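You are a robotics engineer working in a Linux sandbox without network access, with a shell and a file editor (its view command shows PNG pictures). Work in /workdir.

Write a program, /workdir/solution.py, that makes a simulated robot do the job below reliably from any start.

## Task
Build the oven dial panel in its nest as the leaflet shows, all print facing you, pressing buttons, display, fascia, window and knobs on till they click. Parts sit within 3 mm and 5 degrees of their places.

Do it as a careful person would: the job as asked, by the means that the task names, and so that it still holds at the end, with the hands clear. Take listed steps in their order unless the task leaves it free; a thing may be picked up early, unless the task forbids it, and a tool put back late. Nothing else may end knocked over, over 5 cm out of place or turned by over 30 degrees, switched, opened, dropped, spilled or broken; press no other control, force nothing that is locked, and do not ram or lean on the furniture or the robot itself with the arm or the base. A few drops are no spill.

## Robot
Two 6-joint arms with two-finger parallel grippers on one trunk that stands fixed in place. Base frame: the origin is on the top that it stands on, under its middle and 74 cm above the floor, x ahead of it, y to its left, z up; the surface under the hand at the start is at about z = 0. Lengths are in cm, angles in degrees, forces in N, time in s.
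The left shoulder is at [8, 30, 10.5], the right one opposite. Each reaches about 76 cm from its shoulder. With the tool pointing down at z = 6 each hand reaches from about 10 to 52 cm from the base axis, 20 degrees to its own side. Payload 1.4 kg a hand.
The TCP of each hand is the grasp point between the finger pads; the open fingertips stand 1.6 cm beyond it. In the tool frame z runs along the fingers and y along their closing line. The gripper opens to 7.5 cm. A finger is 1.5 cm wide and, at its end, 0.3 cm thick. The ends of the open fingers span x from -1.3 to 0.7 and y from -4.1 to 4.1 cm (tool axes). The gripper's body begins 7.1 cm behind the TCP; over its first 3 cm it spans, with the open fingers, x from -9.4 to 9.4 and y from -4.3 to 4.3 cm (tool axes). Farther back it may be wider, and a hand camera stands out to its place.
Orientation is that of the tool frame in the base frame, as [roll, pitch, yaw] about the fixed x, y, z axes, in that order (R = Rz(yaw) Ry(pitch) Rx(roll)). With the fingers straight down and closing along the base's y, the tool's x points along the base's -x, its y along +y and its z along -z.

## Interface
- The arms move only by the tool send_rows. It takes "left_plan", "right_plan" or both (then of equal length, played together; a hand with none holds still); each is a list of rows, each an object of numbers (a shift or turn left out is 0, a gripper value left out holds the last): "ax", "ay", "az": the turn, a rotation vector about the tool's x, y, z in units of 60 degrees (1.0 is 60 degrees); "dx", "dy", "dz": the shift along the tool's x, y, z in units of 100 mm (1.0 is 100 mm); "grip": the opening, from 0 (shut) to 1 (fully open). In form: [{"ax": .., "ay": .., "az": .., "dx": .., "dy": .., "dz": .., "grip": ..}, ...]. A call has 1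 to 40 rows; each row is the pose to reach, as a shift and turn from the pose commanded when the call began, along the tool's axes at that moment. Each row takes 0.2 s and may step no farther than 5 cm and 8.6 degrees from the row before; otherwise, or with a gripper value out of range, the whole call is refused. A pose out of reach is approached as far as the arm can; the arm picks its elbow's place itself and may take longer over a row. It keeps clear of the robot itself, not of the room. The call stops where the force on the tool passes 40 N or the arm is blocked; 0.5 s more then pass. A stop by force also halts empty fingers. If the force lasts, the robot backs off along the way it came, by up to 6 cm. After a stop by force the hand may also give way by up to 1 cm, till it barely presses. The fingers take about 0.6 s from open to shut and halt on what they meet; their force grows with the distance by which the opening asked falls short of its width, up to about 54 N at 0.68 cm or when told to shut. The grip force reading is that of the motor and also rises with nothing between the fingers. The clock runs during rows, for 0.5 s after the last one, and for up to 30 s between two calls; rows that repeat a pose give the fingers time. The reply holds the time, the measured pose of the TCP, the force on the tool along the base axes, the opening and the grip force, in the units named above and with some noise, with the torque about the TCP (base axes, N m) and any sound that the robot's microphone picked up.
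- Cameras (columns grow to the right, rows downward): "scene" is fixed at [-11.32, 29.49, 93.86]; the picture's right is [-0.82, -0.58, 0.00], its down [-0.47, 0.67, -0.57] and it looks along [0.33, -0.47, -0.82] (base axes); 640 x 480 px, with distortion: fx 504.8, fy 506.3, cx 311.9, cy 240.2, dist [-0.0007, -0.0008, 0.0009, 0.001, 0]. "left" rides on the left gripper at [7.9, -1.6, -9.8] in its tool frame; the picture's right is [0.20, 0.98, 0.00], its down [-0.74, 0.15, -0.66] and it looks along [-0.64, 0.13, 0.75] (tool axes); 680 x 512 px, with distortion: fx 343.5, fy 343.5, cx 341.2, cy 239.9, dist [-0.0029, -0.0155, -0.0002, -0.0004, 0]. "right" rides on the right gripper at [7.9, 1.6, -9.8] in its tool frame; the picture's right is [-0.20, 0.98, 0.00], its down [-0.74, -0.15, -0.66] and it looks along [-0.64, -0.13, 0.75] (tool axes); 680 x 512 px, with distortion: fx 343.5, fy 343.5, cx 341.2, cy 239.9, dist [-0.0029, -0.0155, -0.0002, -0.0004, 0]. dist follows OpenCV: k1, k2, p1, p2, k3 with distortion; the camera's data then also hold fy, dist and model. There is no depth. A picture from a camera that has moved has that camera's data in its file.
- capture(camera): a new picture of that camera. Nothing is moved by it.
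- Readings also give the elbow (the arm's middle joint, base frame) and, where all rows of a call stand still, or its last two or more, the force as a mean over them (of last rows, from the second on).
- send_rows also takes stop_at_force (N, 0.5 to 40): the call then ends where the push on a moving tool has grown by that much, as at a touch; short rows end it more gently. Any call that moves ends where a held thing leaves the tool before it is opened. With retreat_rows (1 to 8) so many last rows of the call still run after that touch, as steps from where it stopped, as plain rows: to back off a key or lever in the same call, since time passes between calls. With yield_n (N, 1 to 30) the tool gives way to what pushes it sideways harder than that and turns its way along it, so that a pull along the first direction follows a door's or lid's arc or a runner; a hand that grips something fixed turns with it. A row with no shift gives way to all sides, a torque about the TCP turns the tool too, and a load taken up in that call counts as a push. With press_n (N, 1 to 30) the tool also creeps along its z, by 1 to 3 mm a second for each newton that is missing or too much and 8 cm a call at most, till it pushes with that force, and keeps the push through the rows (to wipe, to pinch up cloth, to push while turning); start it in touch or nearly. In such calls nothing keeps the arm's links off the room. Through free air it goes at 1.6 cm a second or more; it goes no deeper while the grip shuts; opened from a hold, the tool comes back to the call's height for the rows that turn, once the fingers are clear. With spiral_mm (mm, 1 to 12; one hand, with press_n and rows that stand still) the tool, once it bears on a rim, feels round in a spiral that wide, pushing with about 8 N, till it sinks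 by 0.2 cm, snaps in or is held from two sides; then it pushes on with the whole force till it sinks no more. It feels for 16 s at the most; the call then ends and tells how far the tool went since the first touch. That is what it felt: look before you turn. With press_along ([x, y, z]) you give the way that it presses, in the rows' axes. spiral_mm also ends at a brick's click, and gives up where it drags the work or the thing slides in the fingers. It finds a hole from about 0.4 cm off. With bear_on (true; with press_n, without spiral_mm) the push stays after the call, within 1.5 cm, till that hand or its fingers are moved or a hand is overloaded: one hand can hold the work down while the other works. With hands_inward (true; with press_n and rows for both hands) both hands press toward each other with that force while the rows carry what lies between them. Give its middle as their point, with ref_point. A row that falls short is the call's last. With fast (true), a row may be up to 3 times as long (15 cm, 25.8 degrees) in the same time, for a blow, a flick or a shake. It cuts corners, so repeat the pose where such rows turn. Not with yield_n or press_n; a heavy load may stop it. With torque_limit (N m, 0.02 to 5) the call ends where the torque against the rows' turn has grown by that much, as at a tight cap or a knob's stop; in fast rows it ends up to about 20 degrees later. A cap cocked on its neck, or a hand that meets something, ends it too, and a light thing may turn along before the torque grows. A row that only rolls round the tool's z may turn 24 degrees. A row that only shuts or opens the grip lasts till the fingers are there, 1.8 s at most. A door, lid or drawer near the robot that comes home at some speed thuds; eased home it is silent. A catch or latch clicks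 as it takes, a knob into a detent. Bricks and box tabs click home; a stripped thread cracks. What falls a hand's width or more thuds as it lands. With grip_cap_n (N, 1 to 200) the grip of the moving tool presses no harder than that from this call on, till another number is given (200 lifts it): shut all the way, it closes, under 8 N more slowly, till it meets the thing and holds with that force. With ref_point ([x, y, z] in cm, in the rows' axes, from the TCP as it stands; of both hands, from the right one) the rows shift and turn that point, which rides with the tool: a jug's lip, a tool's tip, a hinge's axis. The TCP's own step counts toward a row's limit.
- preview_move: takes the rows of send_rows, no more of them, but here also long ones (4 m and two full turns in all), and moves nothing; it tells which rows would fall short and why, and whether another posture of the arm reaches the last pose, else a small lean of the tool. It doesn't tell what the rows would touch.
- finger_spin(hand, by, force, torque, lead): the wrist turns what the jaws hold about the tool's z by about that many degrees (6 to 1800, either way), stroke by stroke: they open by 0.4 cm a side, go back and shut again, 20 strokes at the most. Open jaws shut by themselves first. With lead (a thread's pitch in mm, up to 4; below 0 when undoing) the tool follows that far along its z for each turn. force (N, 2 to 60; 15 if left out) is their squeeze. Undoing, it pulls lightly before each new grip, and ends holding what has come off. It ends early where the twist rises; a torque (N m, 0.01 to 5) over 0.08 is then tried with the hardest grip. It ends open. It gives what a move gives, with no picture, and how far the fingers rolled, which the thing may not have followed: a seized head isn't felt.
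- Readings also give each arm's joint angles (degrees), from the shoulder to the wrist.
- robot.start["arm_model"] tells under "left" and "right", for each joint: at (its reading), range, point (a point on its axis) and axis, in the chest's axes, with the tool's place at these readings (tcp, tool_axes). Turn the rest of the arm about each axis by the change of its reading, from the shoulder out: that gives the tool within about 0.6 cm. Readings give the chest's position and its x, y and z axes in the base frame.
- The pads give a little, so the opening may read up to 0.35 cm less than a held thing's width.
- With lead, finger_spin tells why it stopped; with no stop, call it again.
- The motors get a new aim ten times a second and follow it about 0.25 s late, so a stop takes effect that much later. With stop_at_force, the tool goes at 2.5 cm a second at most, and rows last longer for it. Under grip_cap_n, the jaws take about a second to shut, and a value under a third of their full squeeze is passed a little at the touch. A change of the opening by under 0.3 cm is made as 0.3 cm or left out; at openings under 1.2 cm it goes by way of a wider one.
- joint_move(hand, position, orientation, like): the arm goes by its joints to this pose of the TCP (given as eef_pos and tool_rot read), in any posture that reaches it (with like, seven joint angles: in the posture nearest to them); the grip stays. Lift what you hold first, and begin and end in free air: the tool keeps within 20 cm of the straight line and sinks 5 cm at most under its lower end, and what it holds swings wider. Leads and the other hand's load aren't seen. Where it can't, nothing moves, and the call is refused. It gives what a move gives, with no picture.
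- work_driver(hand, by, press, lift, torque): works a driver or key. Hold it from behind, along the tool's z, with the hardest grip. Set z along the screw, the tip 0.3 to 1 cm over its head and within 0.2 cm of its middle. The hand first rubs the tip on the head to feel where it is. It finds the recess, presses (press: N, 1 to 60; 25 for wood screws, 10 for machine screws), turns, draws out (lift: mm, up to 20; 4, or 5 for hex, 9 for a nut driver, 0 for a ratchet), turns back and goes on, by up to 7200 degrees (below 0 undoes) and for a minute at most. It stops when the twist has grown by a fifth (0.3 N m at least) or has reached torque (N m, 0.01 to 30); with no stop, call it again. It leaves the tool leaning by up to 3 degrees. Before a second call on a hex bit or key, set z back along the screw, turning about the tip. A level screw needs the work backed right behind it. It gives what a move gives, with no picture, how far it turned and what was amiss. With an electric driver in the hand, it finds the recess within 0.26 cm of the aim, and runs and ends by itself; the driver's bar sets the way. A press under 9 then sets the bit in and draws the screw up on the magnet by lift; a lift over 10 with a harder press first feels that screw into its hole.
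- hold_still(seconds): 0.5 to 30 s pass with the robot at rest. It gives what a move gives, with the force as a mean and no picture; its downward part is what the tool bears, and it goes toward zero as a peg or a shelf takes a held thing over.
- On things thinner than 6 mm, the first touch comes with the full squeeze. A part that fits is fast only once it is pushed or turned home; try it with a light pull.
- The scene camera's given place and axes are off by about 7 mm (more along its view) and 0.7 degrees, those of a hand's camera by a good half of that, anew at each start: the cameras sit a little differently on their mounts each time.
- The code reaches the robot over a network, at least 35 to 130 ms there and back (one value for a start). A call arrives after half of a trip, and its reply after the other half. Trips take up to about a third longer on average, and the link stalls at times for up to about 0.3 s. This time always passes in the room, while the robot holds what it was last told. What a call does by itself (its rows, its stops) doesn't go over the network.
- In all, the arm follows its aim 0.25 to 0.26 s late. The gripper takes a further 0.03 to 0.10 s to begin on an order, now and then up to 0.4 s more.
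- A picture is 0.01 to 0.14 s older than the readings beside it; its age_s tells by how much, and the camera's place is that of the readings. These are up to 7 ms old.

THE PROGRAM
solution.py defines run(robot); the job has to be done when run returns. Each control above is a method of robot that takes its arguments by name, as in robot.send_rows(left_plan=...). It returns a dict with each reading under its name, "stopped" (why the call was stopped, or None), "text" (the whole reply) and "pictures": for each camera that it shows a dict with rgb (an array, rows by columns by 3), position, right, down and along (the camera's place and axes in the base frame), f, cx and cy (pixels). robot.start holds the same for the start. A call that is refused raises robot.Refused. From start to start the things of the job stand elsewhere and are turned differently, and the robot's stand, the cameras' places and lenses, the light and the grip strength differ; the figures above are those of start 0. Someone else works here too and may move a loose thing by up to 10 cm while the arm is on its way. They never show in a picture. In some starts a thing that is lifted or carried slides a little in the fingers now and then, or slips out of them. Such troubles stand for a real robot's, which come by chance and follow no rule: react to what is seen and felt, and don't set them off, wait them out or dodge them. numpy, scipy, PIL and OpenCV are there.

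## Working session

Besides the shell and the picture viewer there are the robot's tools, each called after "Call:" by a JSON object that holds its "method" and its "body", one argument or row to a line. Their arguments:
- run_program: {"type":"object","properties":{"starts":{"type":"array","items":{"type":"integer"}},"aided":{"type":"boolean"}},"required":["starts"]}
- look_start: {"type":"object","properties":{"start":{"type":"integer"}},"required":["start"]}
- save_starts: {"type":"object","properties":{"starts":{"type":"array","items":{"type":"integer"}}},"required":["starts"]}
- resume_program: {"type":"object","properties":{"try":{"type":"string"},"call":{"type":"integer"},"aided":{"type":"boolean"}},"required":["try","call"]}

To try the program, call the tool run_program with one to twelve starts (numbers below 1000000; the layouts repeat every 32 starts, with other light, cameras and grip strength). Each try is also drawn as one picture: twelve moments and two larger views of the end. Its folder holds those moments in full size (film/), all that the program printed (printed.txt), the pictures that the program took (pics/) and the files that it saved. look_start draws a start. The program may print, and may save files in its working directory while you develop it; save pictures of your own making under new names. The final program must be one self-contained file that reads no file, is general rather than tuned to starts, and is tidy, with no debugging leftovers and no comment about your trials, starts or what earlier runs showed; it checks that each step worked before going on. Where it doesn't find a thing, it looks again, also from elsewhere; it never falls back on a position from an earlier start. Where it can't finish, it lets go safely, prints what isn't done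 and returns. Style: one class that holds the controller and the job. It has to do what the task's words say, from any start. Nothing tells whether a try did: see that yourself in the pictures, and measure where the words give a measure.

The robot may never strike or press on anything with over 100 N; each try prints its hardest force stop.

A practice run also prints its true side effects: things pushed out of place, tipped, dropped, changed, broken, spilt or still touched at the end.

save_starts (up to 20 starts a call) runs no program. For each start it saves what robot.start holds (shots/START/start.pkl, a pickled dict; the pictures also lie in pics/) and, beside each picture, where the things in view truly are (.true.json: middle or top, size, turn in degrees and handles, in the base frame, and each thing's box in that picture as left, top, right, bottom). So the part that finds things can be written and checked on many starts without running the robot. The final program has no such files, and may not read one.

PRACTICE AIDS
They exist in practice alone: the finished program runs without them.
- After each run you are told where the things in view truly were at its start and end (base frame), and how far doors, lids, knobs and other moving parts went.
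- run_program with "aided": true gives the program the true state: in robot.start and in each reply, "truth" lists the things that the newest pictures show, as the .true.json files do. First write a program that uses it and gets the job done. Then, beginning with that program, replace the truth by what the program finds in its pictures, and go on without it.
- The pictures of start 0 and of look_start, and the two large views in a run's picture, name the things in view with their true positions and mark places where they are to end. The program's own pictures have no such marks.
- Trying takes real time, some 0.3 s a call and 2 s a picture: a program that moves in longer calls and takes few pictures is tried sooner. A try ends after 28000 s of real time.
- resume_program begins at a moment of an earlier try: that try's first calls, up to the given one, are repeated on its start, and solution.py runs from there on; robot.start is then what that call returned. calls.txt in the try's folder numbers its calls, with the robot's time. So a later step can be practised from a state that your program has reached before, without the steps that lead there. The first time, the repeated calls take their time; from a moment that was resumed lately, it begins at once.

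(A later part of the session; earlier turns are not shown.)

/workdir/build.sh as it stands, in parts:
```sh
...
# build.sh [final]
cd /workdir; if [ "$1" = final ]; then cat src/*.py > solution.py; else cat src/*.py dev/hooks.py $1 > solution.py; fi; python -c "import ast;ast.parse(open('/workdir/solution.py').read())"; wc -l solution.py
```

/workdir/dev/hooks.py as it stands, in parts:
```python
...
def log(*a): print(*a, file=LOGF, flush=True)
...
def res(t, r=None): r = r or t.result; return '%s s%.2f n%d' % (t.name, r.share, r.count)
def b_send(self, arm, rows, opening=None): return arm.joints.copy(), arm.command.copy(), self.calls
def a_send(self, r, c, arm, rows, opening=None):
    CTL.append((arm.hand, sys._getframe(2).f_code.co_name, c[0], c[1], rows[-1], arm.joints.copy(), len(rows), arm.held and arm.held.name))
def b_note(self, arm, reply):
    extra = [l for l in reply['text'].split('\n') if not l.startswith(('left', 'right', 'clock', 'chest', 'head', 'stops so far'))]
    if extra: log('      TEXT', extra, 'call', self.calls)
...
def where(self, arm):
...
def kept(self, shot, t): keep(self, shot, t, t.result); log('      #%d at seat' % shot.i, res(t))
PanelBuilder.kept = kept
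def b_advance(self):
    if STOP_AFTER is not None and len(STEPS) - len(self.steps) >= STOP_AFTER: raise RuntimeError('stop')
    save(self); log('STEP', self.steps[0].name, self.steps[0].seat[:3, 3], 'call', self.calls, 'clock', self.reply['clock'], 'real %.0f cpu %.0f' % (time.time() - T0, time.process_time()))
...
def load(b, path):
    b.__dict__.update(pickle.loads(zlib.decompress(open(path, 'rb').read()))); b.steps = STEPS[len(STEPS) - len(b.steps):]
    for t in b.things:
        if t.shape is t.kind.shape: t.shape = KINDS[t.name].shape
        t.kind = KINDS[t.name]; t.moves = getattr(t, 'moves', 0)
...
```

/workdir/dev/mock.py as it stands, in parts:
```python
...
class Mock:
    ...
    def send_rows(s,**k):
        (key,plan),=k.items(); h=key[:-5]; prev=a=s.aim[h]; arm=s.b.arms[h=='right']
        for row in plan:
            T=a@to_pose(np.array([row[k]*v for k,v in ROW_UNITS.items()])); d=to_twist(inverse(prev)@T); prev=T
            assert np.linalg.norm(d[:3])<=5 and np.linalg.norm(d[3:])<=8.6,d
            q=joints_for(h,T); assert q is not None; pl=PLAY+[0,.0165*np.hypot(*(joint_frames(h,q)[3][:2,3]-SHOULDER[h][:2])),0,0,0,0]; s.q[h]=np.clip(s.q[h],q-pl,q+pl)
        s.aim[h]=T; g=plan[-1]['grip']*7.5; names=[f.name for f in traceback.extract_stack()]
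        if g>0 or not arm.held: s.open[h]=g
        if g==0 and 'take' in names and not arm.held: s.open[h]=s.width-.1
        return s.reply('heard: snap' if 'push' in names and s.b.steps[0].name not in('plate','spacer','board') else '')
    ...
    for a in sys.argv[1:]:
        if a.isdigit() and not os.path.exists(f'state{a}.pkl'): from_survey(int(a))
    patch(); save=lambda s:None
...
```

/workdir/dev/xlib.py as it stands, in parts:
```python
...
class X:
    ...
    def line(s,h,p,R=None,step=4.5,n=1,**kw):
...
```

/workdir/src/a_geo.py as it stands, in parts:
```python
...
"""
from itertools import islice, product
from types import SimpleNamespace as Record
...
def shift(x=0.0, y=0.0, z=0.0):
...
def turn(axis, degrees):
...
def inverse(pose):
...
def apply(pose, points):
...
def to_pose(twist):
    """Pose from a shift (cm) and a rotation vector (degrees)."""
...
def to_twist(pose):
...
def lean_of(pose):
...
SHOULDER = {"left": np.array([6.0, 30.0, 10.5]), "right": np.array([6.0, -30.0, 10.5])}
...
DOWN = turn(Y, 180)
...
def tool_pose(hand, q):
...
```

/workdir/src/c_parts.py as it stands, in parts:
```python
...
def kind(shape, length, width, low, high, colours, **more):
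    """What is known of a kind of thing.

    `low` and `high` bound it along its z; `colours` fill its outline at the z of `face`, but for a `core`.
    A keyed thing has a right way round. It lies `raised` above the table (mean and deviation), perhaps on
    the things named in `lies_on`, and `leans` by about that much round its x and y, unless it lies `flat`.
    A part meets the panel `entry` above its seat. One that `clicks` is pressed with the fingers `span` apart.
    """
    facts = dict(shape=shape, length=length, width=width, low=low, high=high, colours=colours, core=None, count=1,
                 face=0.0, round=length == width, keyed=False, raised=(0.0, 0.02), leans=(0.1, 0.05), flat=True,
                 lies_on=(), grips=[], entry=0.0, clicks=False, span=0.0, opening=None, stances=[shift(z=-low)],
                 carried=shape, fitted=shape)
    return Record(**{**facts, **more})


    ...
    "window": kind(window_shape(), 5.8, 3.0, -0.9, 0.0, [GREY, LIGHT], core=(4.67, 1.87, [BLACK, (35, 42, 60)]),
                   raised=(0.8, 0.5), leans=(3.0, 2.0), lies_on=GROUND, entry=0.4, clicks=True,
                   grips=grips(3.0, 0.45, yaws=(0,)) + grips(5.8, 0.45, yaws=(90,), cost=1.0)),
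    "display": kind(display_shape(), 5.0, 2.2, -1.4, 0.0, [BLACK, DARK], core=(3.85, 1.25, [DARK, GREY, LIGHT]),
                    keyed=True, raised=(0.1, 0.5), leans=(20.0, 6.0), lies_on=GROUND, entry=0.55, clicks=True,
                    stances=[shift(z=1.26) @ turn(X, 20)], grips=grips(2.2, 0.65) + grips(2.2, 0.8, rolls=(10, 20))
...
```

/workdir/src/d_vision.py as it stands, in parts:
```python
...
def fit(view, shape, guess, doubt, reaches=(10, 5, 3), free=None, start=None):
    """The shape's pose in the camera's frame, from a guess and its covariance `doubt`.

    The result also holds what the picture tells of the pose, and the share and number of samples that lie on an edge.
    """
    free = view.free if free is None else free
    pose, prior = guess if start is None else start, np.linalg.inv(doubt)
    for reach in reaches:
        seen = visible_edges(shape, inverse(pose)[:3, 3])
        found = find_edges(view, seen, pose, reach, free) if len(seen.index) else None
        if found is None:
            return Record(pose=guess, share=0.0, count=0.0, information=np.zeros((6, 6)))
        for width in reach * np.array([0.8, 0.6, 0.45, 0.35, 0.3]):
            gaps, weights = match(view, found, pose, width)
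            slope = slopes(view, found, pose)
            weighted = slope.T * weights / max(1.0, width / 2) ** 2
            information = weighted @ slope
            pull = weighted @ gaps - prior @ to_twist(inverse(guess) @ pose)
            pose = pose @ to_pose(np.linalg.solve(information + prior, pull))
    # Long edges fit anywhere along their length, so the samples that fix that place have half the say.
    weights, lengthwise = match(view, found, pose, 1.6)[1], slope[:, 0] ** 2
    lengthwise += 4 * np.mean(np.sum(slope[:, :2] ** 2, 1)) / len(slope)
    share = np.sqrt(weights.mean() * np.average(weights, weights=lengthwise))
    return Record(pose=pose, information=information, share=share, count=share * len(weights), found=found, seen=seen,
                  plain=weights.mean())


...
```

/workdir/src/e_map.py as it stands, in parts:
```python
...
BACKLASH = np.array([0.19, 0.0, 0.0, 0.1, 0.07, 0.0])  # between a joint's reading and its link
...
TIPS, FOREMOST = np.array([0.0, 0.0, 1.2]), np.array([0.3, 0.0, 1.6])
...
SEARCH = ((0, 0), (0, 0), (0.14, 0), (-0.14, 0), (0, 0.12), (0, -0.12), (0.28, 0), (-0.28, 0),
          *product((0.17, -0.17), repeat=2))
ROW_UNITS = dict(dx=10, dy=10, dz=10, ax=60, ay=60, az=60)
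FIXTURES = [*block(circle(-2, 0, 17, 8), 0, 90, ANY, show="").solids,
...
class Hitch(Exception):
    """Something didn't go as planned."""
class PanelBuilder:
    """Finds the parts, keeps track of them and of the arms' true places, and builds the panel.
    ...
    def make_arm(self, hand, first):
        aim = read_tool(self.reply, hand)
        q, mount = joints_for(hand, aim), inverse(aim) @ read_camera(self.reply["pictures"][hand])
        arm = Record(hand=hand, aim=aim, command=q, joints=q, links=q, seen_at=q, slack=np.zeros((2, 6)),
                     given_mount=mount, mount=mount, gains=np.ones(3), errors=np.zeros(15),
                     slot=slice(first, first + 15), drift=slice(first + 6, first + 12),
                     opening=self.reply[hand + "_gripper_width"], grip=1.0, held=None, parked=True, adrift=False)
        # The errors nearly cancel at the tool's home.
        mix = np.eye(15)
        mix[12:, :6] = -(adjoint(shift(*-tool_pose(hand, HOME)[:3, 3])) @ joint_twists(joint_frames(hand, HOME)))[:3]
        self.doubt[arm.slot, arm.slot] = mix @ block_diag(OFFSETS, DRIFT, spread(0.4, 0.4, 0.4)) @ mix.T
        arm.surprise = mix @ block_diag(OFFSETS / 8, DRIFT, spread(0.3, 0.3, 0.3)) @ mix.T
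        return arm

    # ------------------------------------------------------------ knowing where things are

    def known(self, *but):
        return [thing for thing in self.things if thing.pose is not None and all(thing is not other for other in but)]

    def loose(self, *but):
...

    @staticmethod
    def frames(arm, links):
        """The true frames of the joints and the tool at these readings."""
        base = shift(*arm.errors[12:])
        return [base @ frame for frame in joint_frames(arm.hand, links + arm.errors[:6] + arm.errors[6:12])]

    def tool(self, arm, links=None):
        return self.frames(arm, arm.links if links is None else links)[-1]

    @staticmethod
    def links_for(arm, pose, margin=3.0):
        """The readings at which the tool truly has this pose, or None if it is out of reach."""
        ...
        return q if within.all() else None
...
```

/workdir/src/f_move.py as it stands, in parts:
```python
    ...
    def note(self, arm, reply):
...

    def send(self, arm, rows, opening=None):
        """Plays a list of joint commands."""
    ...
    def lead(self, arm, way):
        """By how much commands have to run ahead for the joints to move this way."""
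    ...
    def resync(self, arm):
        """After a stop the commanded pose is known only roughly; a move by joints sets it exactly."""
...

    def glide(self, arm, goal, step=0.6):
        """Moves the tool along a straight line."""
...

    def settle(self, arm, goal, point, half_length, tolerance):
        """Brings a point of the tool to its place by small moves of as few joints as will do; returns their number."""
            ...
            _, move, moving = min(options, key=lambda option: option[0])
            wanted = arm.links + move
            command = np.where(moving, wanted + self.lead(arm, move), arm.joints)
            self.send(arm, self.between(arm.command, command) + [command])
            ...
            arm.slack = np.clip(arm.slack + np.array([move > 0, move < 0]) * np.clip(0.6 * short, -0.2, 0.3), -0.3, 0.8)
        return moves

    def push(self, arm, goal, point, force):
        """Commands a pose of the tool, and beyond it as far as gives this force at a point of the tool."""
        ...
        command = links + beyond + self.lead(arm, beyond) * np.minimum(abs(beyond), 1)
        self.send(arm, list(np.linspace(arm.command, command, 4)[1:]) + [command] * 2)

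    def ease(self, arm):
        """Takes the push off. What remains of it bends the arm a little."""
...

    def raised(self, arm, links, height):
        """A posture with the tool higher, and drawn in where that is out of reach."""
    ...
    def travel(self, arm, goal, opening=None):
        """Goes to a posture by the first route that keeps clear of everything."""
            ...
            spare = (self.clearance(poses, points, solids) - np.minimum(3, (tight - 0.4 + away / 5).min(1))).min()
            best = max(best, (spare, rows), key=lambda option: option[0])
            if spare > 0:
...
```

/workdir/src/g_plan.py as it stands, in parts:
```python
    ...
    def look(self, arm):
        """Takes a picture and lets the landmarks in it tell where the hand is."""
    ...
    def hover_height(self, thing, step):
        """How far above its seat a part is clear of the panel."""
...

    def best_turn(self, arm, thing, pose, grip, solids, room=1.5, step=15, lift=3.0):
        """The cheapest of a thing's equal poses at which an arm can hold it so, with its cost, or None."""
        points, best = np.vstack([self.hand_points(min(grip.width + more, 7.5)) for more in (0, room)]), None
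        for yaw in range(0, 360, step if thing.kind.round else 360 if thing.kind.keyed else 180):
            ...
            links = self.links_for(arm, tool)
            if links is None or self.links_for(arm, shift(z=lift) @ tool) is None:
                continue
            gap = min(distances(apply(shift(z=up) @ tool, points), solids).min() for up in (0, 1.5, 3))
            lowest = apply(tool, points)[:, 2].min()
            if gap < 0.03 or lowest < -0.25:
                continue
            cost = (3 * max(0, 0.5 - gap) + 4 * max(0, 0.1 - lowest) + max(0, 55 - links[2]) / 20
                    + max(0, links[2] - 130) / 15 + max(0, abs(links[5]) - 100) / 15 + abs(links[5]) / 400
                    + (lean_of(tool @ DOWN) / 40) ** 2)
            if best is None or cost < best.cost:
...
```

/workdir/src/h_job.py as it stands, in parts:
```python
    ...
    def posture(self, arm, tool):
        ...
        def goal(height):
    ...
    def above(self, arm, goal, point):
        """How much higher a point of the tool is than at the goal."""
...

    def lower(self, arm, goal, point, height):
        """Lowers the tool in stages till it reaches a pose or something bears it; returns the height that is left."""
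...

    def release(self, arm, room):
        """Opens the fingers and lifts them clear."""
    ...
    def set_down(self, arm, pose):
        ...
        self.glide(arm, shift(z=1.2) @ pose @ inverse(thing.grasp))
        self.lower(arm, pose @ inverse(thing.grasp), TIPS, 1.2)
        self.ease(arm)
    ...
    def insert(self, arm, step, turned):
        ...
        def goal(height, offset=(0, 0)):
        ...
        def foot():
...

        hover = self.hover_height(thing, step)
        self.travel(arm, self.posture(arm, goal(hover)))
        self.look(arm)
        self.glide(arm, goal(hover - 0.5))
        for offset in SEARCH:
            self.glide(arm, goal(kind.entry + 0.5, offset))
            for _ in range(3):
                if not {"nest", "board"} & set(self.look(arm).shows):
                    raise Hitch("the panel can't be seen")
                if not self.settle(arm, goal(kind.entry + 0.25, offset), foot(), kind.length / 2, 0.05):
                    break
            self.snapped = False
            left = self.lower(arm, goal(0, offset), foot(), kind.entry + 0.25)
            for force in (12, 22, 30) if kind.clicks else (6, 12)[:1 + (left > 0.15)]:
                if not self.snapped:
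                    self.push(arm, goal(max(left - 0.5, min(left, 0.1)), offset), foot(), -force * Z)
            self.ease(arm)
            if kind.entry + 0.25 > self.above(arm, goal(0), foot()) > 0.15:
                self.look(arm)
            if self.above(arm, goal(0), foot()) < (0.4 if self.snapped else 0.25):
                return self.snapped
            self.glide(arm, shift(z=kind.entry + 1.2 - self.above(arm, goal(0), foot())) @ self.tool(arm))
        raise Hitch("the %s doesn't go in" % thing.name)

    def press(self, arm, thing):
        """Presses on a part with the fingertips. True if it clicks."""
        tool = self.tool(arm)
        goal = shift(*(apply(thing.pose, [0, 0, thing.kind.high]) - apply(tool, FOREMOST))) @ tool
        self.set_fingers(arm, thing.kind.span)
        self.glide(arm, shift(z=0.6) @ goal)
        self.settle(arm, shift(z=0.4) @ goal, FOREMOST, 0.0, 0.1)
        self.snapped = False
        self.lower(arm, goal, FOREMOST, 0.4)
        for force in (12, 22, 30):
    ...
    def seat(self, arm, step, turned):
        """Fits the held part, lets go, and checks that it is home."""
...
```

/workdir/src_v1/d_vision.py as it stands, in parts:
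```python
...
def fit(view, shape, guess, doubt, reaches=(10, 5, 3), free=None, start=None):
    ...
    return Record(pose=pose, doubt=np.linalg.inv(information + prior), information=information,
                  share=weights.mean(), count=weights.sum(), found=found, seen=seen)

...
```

```bash
cd /workdir && python - <<'EOF'
def sub(f,a,b,n=1):
    s=open(f).read(); assert s.count(a)>=1,(f,a); open(f,'w').write(s.replace(a,b) if n==0 else s.replace(a,b,n))
def between(f,a,b,new):
    s=open(f).read(); i=s.index(a); j=s.index(b,i); open(f,'w').write(s[:i]+new+s[j:])
sub('src/d_vision.py',''' found=found, seen=seen,
                  plain=weights.mean())''',' found=found, seen=seen)')
between('src/f_move.py','    def send(self','    @staticmethod\n    def between','''    def send(self, arm, rows, opening=None, may_stop=False):
        """Plays a list of joint commands, in calls that each turn the tool by less than half a turn."""
        if opening is not None:
            arm.grip = float(np.clip(opening / 7.5, 0, 1))
        while rows:
            twists = [to_twist(inverse(arm.aim) @ tool_pose(arm.hand, q)) for q in rows[:40]]
            twists = list(takewhile(lambda twist: np.linalg.norm(twist[3:]) < 150, twists))
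            batch, rows = rows[:len(twists)], rows[len(twists):]
            plan = [dict(zip(ROW_KEYS, (twist / ROW_UNITS).tolist()), grip=arm.grip) for twist in twists]
            reply = self.robot.send_rows(**{arm.hand + "_plan": plan})
            for q in batch:
                arm.links = np.clip(arm.links, q - 1.0, q + 1.0)
            self.note(arm, reply)
            stop = reply["stopped"] or next((key for key in reply if "out of reach" in key), None)
            arm.command = arm.joints if stop else batch[-1]
            arm.aim = tool_pose(arm.hand, arm.command)
            arm.adrift |= bool(stop)
            if arm.held and arm.opening < arm.held.squeezed - 0.45:
                thing, arm.held = arm.held, None
                thing.last = apply(self.tool(arm), thing.grasp[:3, 3]) * [1, 1, 0]
                raise Hitch("the %s slipped out of the fingers" % thing.name)
            if stop and may_stop:
                return
            if stop:
                arm.barred.append(batch[-1])
                raise Hitch("the arm was stopped: %s" % stop)

''')
between('src/f_move.py','    def glide(self','    def settle(self','''    def steer(self, arm, path, moving):
        """Moves some joints along a path. One that falls short gets more lead next time, one that overshoots less."""
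        move = path[-1] - arm.links
        rows = [np.where(moving, links + self.lead(arm, move), arm.joints) for links in path]
        self.send(arm, self.between(arm.command, rows[0]) + rows[1:] + rows[-1:])
        short = moving * np.sign(move) * (path[-1] + np.sign(move) * BACKLASH - arm.joints)
        arm.slack = np.clip(arm.slack + np.array([move > 0, move < 0]) * np.clip(0.6 * short, -0.2, 0.3), -0.4, 0.8)

    def glide(self, arm, goal, step=0.6):
        """Moves the tool along a straight line."""
        start = self.tool(arm)
        twist = to_twist(inverse(start) @ goal)
        count = int(max(np.linalg.norm(twist[:3]) / step, np.linalg.norm(twist[3:]) / 4)) + 1
        path = [self.links_for(arm, start @ to_pose(twist * (i + 1) / count), -1.0) for i in range(count)]
        if any(links is None for links in path):
            raise Hitch("a straight move is out of reach")
        self.steer(arm, path, abs(path[-1] - arm.links) > 0.1)

''')
between('src/f_move.py','            wanted = arm.links + move\n','        return moves','''            self.steer(arm, [arm.links + move], moving)
''')
sub('src/f_move.py','self.send(arm, list(np.linspace(arm.command, command, 4)[1:]) + [command] * 2)','self.send(arm, list(np.linspace(arm.command, command, 4)[1:]) + [command] * 2, may_stop=True)')
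sub('src/f_move.py','''    def raised(self, arm''','''    @staticmethod
    def elbow_room(arm, tool):
        """How much nearer the hand may come to either shoulder before the robot holds it off."""
        gaps = []
        for hand, shoulder in SHOULDER.items():
            point, radius, top = ((0, 0, -8), 12.6, 16) if hand == arm.hand else ((-4.4, 0, -10), 17.0, 45)
            x, y, z = apply(tool, point) - [*shoulder[:2], top]
            gaps.append(np.linalg.norm([x, y, max(z, 0)]) - radius)
        return min(gaps)

    def raised(self, arm''')
sub('src/f_move.py','''            best = max(best, (spare, rows)''','''            room = [self.elbow_room(arm, pose) for pose in poses]
            spare = min(spare, min(room) - min(0, room[0], room[-1]) + 0.5)
            best = max(best, (spare, rows)''')
sub('src/g_plan.py','''            if links is None or self.links_for(arm, shift(z=lift) @ tool) is None:
                continue
''','''            above = self.links_for(arm, shift(z=lift) @ tool)
            if links is None or above is None:
                continue
            room = self.elbow_room(arm, tool)
            barred = sum(np.all(abs(q - some) < NEARBY) for q in arm.barred for some in (links, above))
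''')
sub('src/g_plan.py','''            if gap < 0.03 or lowest < -0.25:
''','''            if gap < 0.03 or lowest < -0.25 or room < 0:
''')
sub('src/g_plan.py','''+ (lean_of(tool @ DOWN) / 40) ** 2)''','''+ (lean_of(tool @ DOWN) / 40) ** 2 + max(0, 2.5 - room) / 2 + 5 * barred)''')
sub('src/g_plan.py','solids, room=1.5, step=15','solids, wider=1.5, step=15')
sub('src/g_plan.py','for more in (0, room)]','for more in (0, wider)]')
sub('src/e_map.py','ROW_UNITS = dict(dx=10, dy=10, dz=10, ax=60, ay=60, az=60)','ROW_KEYS, ROW_UNITS = ("dx", "dy", "dz", "ax", "ay", "az"), (10, 10, 10, 60, 60, 60)\nNEARBY = (6, 8, 12, 20, 20, 25)  # postures that differ by less are likely to meet the same obstacle')
sub('src/e_map.py','parked=True, adrift=False)','parked=True, adrift=False,\n                     barred=[])')
sub('src/a_geo.py','import islice, product','import islice, product, takewhile')
sub('dev/mock.py',"np.array([row[k]*v for k,v in ROW_UNITS.items()])","np.array([row[k]*v for k,v in zip(ROW_KEYS,ROW_UNITS)])")
sub('dev/hooks.py',"def b_send(self, arm, rows, opening=None)","def b_send(self, arm, rows, *a, **k)")
sub('dev/hooks.py',"def a_send(self, r, c, arm, rows, opening=None)","def a_send(self, r, c, arm, rows, *a, **k)")
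sub('dev/hooks.py',"sys._getframe(2).f_code.co_name","sys._getframe(3 if sys._getframe(2).f_code.co_name == 'steer' else 2).f_code.co_name")
sub('dev/hooks.py',"if not l.startswith(('left', 'right', 'clock', 'chest', 'head', 'stops so far'))","if not l.startswith(('left_', 'right_', 'left joints', 'right joints', 'clock', 'chest', 'head', 'stops so far'))")
sub('dev/hooks.py',"    for t in b.things:\n        if t.shape","    for a in b.arms: a.barred = getattr(a, 'barred', [])\n    for t in b.things:\n        if t.shape")

between('src/h_job.py','    def lower(self','    def release(self','''    def lower(self, arm, goal, point, stages):
        """Lowers the tool toward a pose, to these heights over it, till something bears it; returns its last height."""
        for stage in stages:
            slack = arm.slack
            self.glide(arm, shift(z=stage) @ goal, 0.3)
            left = self.above(arm, goal, point)
            self.staged(arm, goal, point, stage)  # DEV
            if left > stage + 0.2:
                arm.slack = slack
                break
        return left

''')
sub('src/h_job.py','self.lower(arm, pose @ inverse(thing.grasp), TIPS, 1.2)','self.lower(arm, pose @ inverse(thing.grasp), TIPS, (0.4, -0.1))')
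sub('src/h_job.py','self.lower(arm, goal, FOREMOST, 0.4)','self.lower(arm, goal, FOREMOST, (0.0,))')
between('src/h_job.py','        hover = self.hover_height(thing, step)\n','    def press(self','''        hover = self.hover_height(thing, step)
        self.travel(arm, self.posture(arm, goal(hover)))
        self.look(arm)
        self.glide(arm, goal(hover - 0.5))
        for offset in SEARCH:
            self.glide(arm, goal(kind.entry + 0.7, offset))
            for _ in range(3):
                if not {"nest", "board"} & set(self.look(arm).shows):
                    raise Hitch("the panel can't be seen")
                if not self.settle(arm, goal(kind.entry + 0.55, offset), foot(), kind.length / 2, 0.08):
                    break
            # Going straight down, the joints keep their way, so each stage makes up for the errors of the last.
            tool = self.tool(arm)
            home = shift(*(apply(goal(0, offset), foot()) - apply(tool, foot()))) @ tool
            stages = [kind.entry + 0.25, *np.arange(kind.entry - 0.05, kind.tight, -0.6), kind.tight - 0.1]
            left = self.lower(arm, home, foot(), stages)
            self.snapped = False
            for force in (8, 15, 22, 30) if kind.clicks else (6, 12)[:1 + (left > 0.15)]:
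                if not self.snapped and not arm.adrift and (force < 20 or left < kind.tight + 0.15):
                    self.push(arm, shift(z=max(left - 0.3, min(left, 0.1))) @ home, foot(), -force * Z)
                    left = self.above(arm, home, foot())
            self.ease(arm)
            if self.above(arm, goal(0), foot()) > 0.15:
                self.look(arm)
            if self.above(arm, goal(0), foot()) < (0.4 if self.snapped else 0.25):
                return self.snapped
            self.glide(arm, shift(z=kind.entry + 1.2 - self.above(arm, goal(0), foot())) @ self.tool(arm))
            if arm.adrift:
                self.resync(arm)
        raise Hitch("the %s doesn't go in" % thing.name)

''')
sub('src/c_parts.py','entry=0.0, clicks=False','entry=0.0, tight=0.0, clicks=False')
sub('src/c_parts.py','A part meets the panel `entry` above its seat. One that','A part meets the panel `entry` above its seat, and needs force from the height `tight` on. One that')
sub('src/c_parts.py','entry=0.55, clicks=True,','entry=0.6, tight=0.6, clicks=True,')
sub('src/c_parts.py','entry=0.4, clicks=True,','entry=0.4, tight=0.15, clicks=True,')
sub('dev/hooks.py','PanelBuilder.kept = kept','''PanelBuilder.kept = kept
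def staged(self, arm, goal, point, stage): e = apply(self.tool(arm), point) - apply(goal, point); log('      stage %.2f' % stage, e, 'F', self.reply[arm.hand + '_wrist_force'])
PanelBuilder.staged = staged''')
EOF
./build.sh && cd dev && python - <<'EOF'
import re
s=open('mock.py').read()
s=s.replace("if a.isdigit() and not os.path.exists(f'state{a}.pkl')","if a.isdigit() and not os.path.exists(f'state{a}.pkl')")
open('mock.py','w').write(s)
EOF
time python mock.py 2 7 /workdir/runs/014_start0/state22.pkl /workdir/runs/014_start4/state51.pkl /workdir/runs/014_start24/state51.pkl /workdir/runs/013_start{1,3,6,9,12,26,29}/state22.pkl 2>&1 | tail -20
```

```text
1739 solution.py
  File "/workdir/dev/mock.py", line 55, in <module>
    try: b.build()
         ~~~~~~~^^
  File "/workdir/solution.py", line 1615, in build
    self.hitched(hitch)  # DEV
    ~~~~~~~~~~~~^^^^^^^
  File "/workdir/solution.py", line 1687, in hitched
    if len([n for n in NOTES if n.startswith('H:')]) >= MAX_HITCHES: raise RuntimeError('hitches')
                                                                     ^^^^^^^^^^^^^^^^^^^^^^^^^^^^^
RuntimeError: hitches

24 calls 372 t 10 ['tight -0.6', 'tight -0.0', 'H:there is no way to take the window', 'H:there is no way to take the window'] relays ['display', 'fascia'] max cost 1.7
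Traceback (most recent call last):
  File "/workdir/dev/mock.py", line 52, in <module>
    M=Mock(pic); b=P.__new__(P); load(b,f'state{a}.pkl' if a.isdigit() else a); M.start=dict(pictures=dict(left=0,right=0)); b.robot=c=Counting(M); c.b=M.b=b; b.calls=0; b.surveying=False
                                 ~~~~^^^^^^^^^^^^^^^^^^^^^^^^^^^^^^^^^^^^^^^^^
  File "/workdir/solution.py", line 1714, in load
    b.__dict__.update(pickle.loads(zlib.decompress(open(path, 'rb').read()))); b.steps = STEPS[len(STEPS) - len(b.steps):]
                                                   ~~~~^^^^^^^^^^^^
FileNotFoundError: [Errno 2] No such file or directory: '/workdir/runs/013_start1/state22.pkl'
real	0m40.999s
user	0m40.009s
sys	0m1.148s
```

```bash
cd /workdir; ls src dev runs | head -120; wc -l src/*
```

```text
dev:
core.py
data.py
digest.py
e1.py
e2.py
e3.py
e4.py
e5.py
e6.py
hooks.py
kin.py
ml.py
mm.py
mock.py
mont.py
nest_d.pkl
ortho0.py
pm.py
rv.py
sv.py
t.py
t_a.py
t_board.py
t_c2.py
t_c3.py
t_ctl.py
t_ctl2.py
t_ctl3.py
t_det.py
t_err.py
t_fing.py
t_m.py
t_nest.py
t_ortho.py
t_plate.py
t_prev.py
t_share.py
t_v.py
x1.py
xlib.py

runs:
002_start1
004_start0
005_start0
006_start3
006_start8
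007_start0
007_start5
008_start0
008_start5
009_start10
010_start11
010_start14
010_start16
010_start2
010_start24
010_start26
010_start29
010_start7
011_start0
011_start14
012_start0
012_start14
012_start2
012_start5
013_start0
013_start1
013_start12
013_start2
013_start24
013_start26
013_start29
013_start3
013_start4
013_start6
013_start7
013_start9
014_start0
014_start24
014_start4
014_start7
015_start7
016_start6

src:
a_geo.py
b_shapes.py
c_parts.py
d_vision.py
e_map.py
f_move.py
g_plan.py
h_job.py
  129 src/a_geo.py
  131 src/b_shapes.py
  182 src/c_parts.py
  232 src/d_vision.py
  266 src/e_map.py
  216 src/f_move.py
  219 src/g_plan.py
  254 src/h_job.py
 1629 total
```

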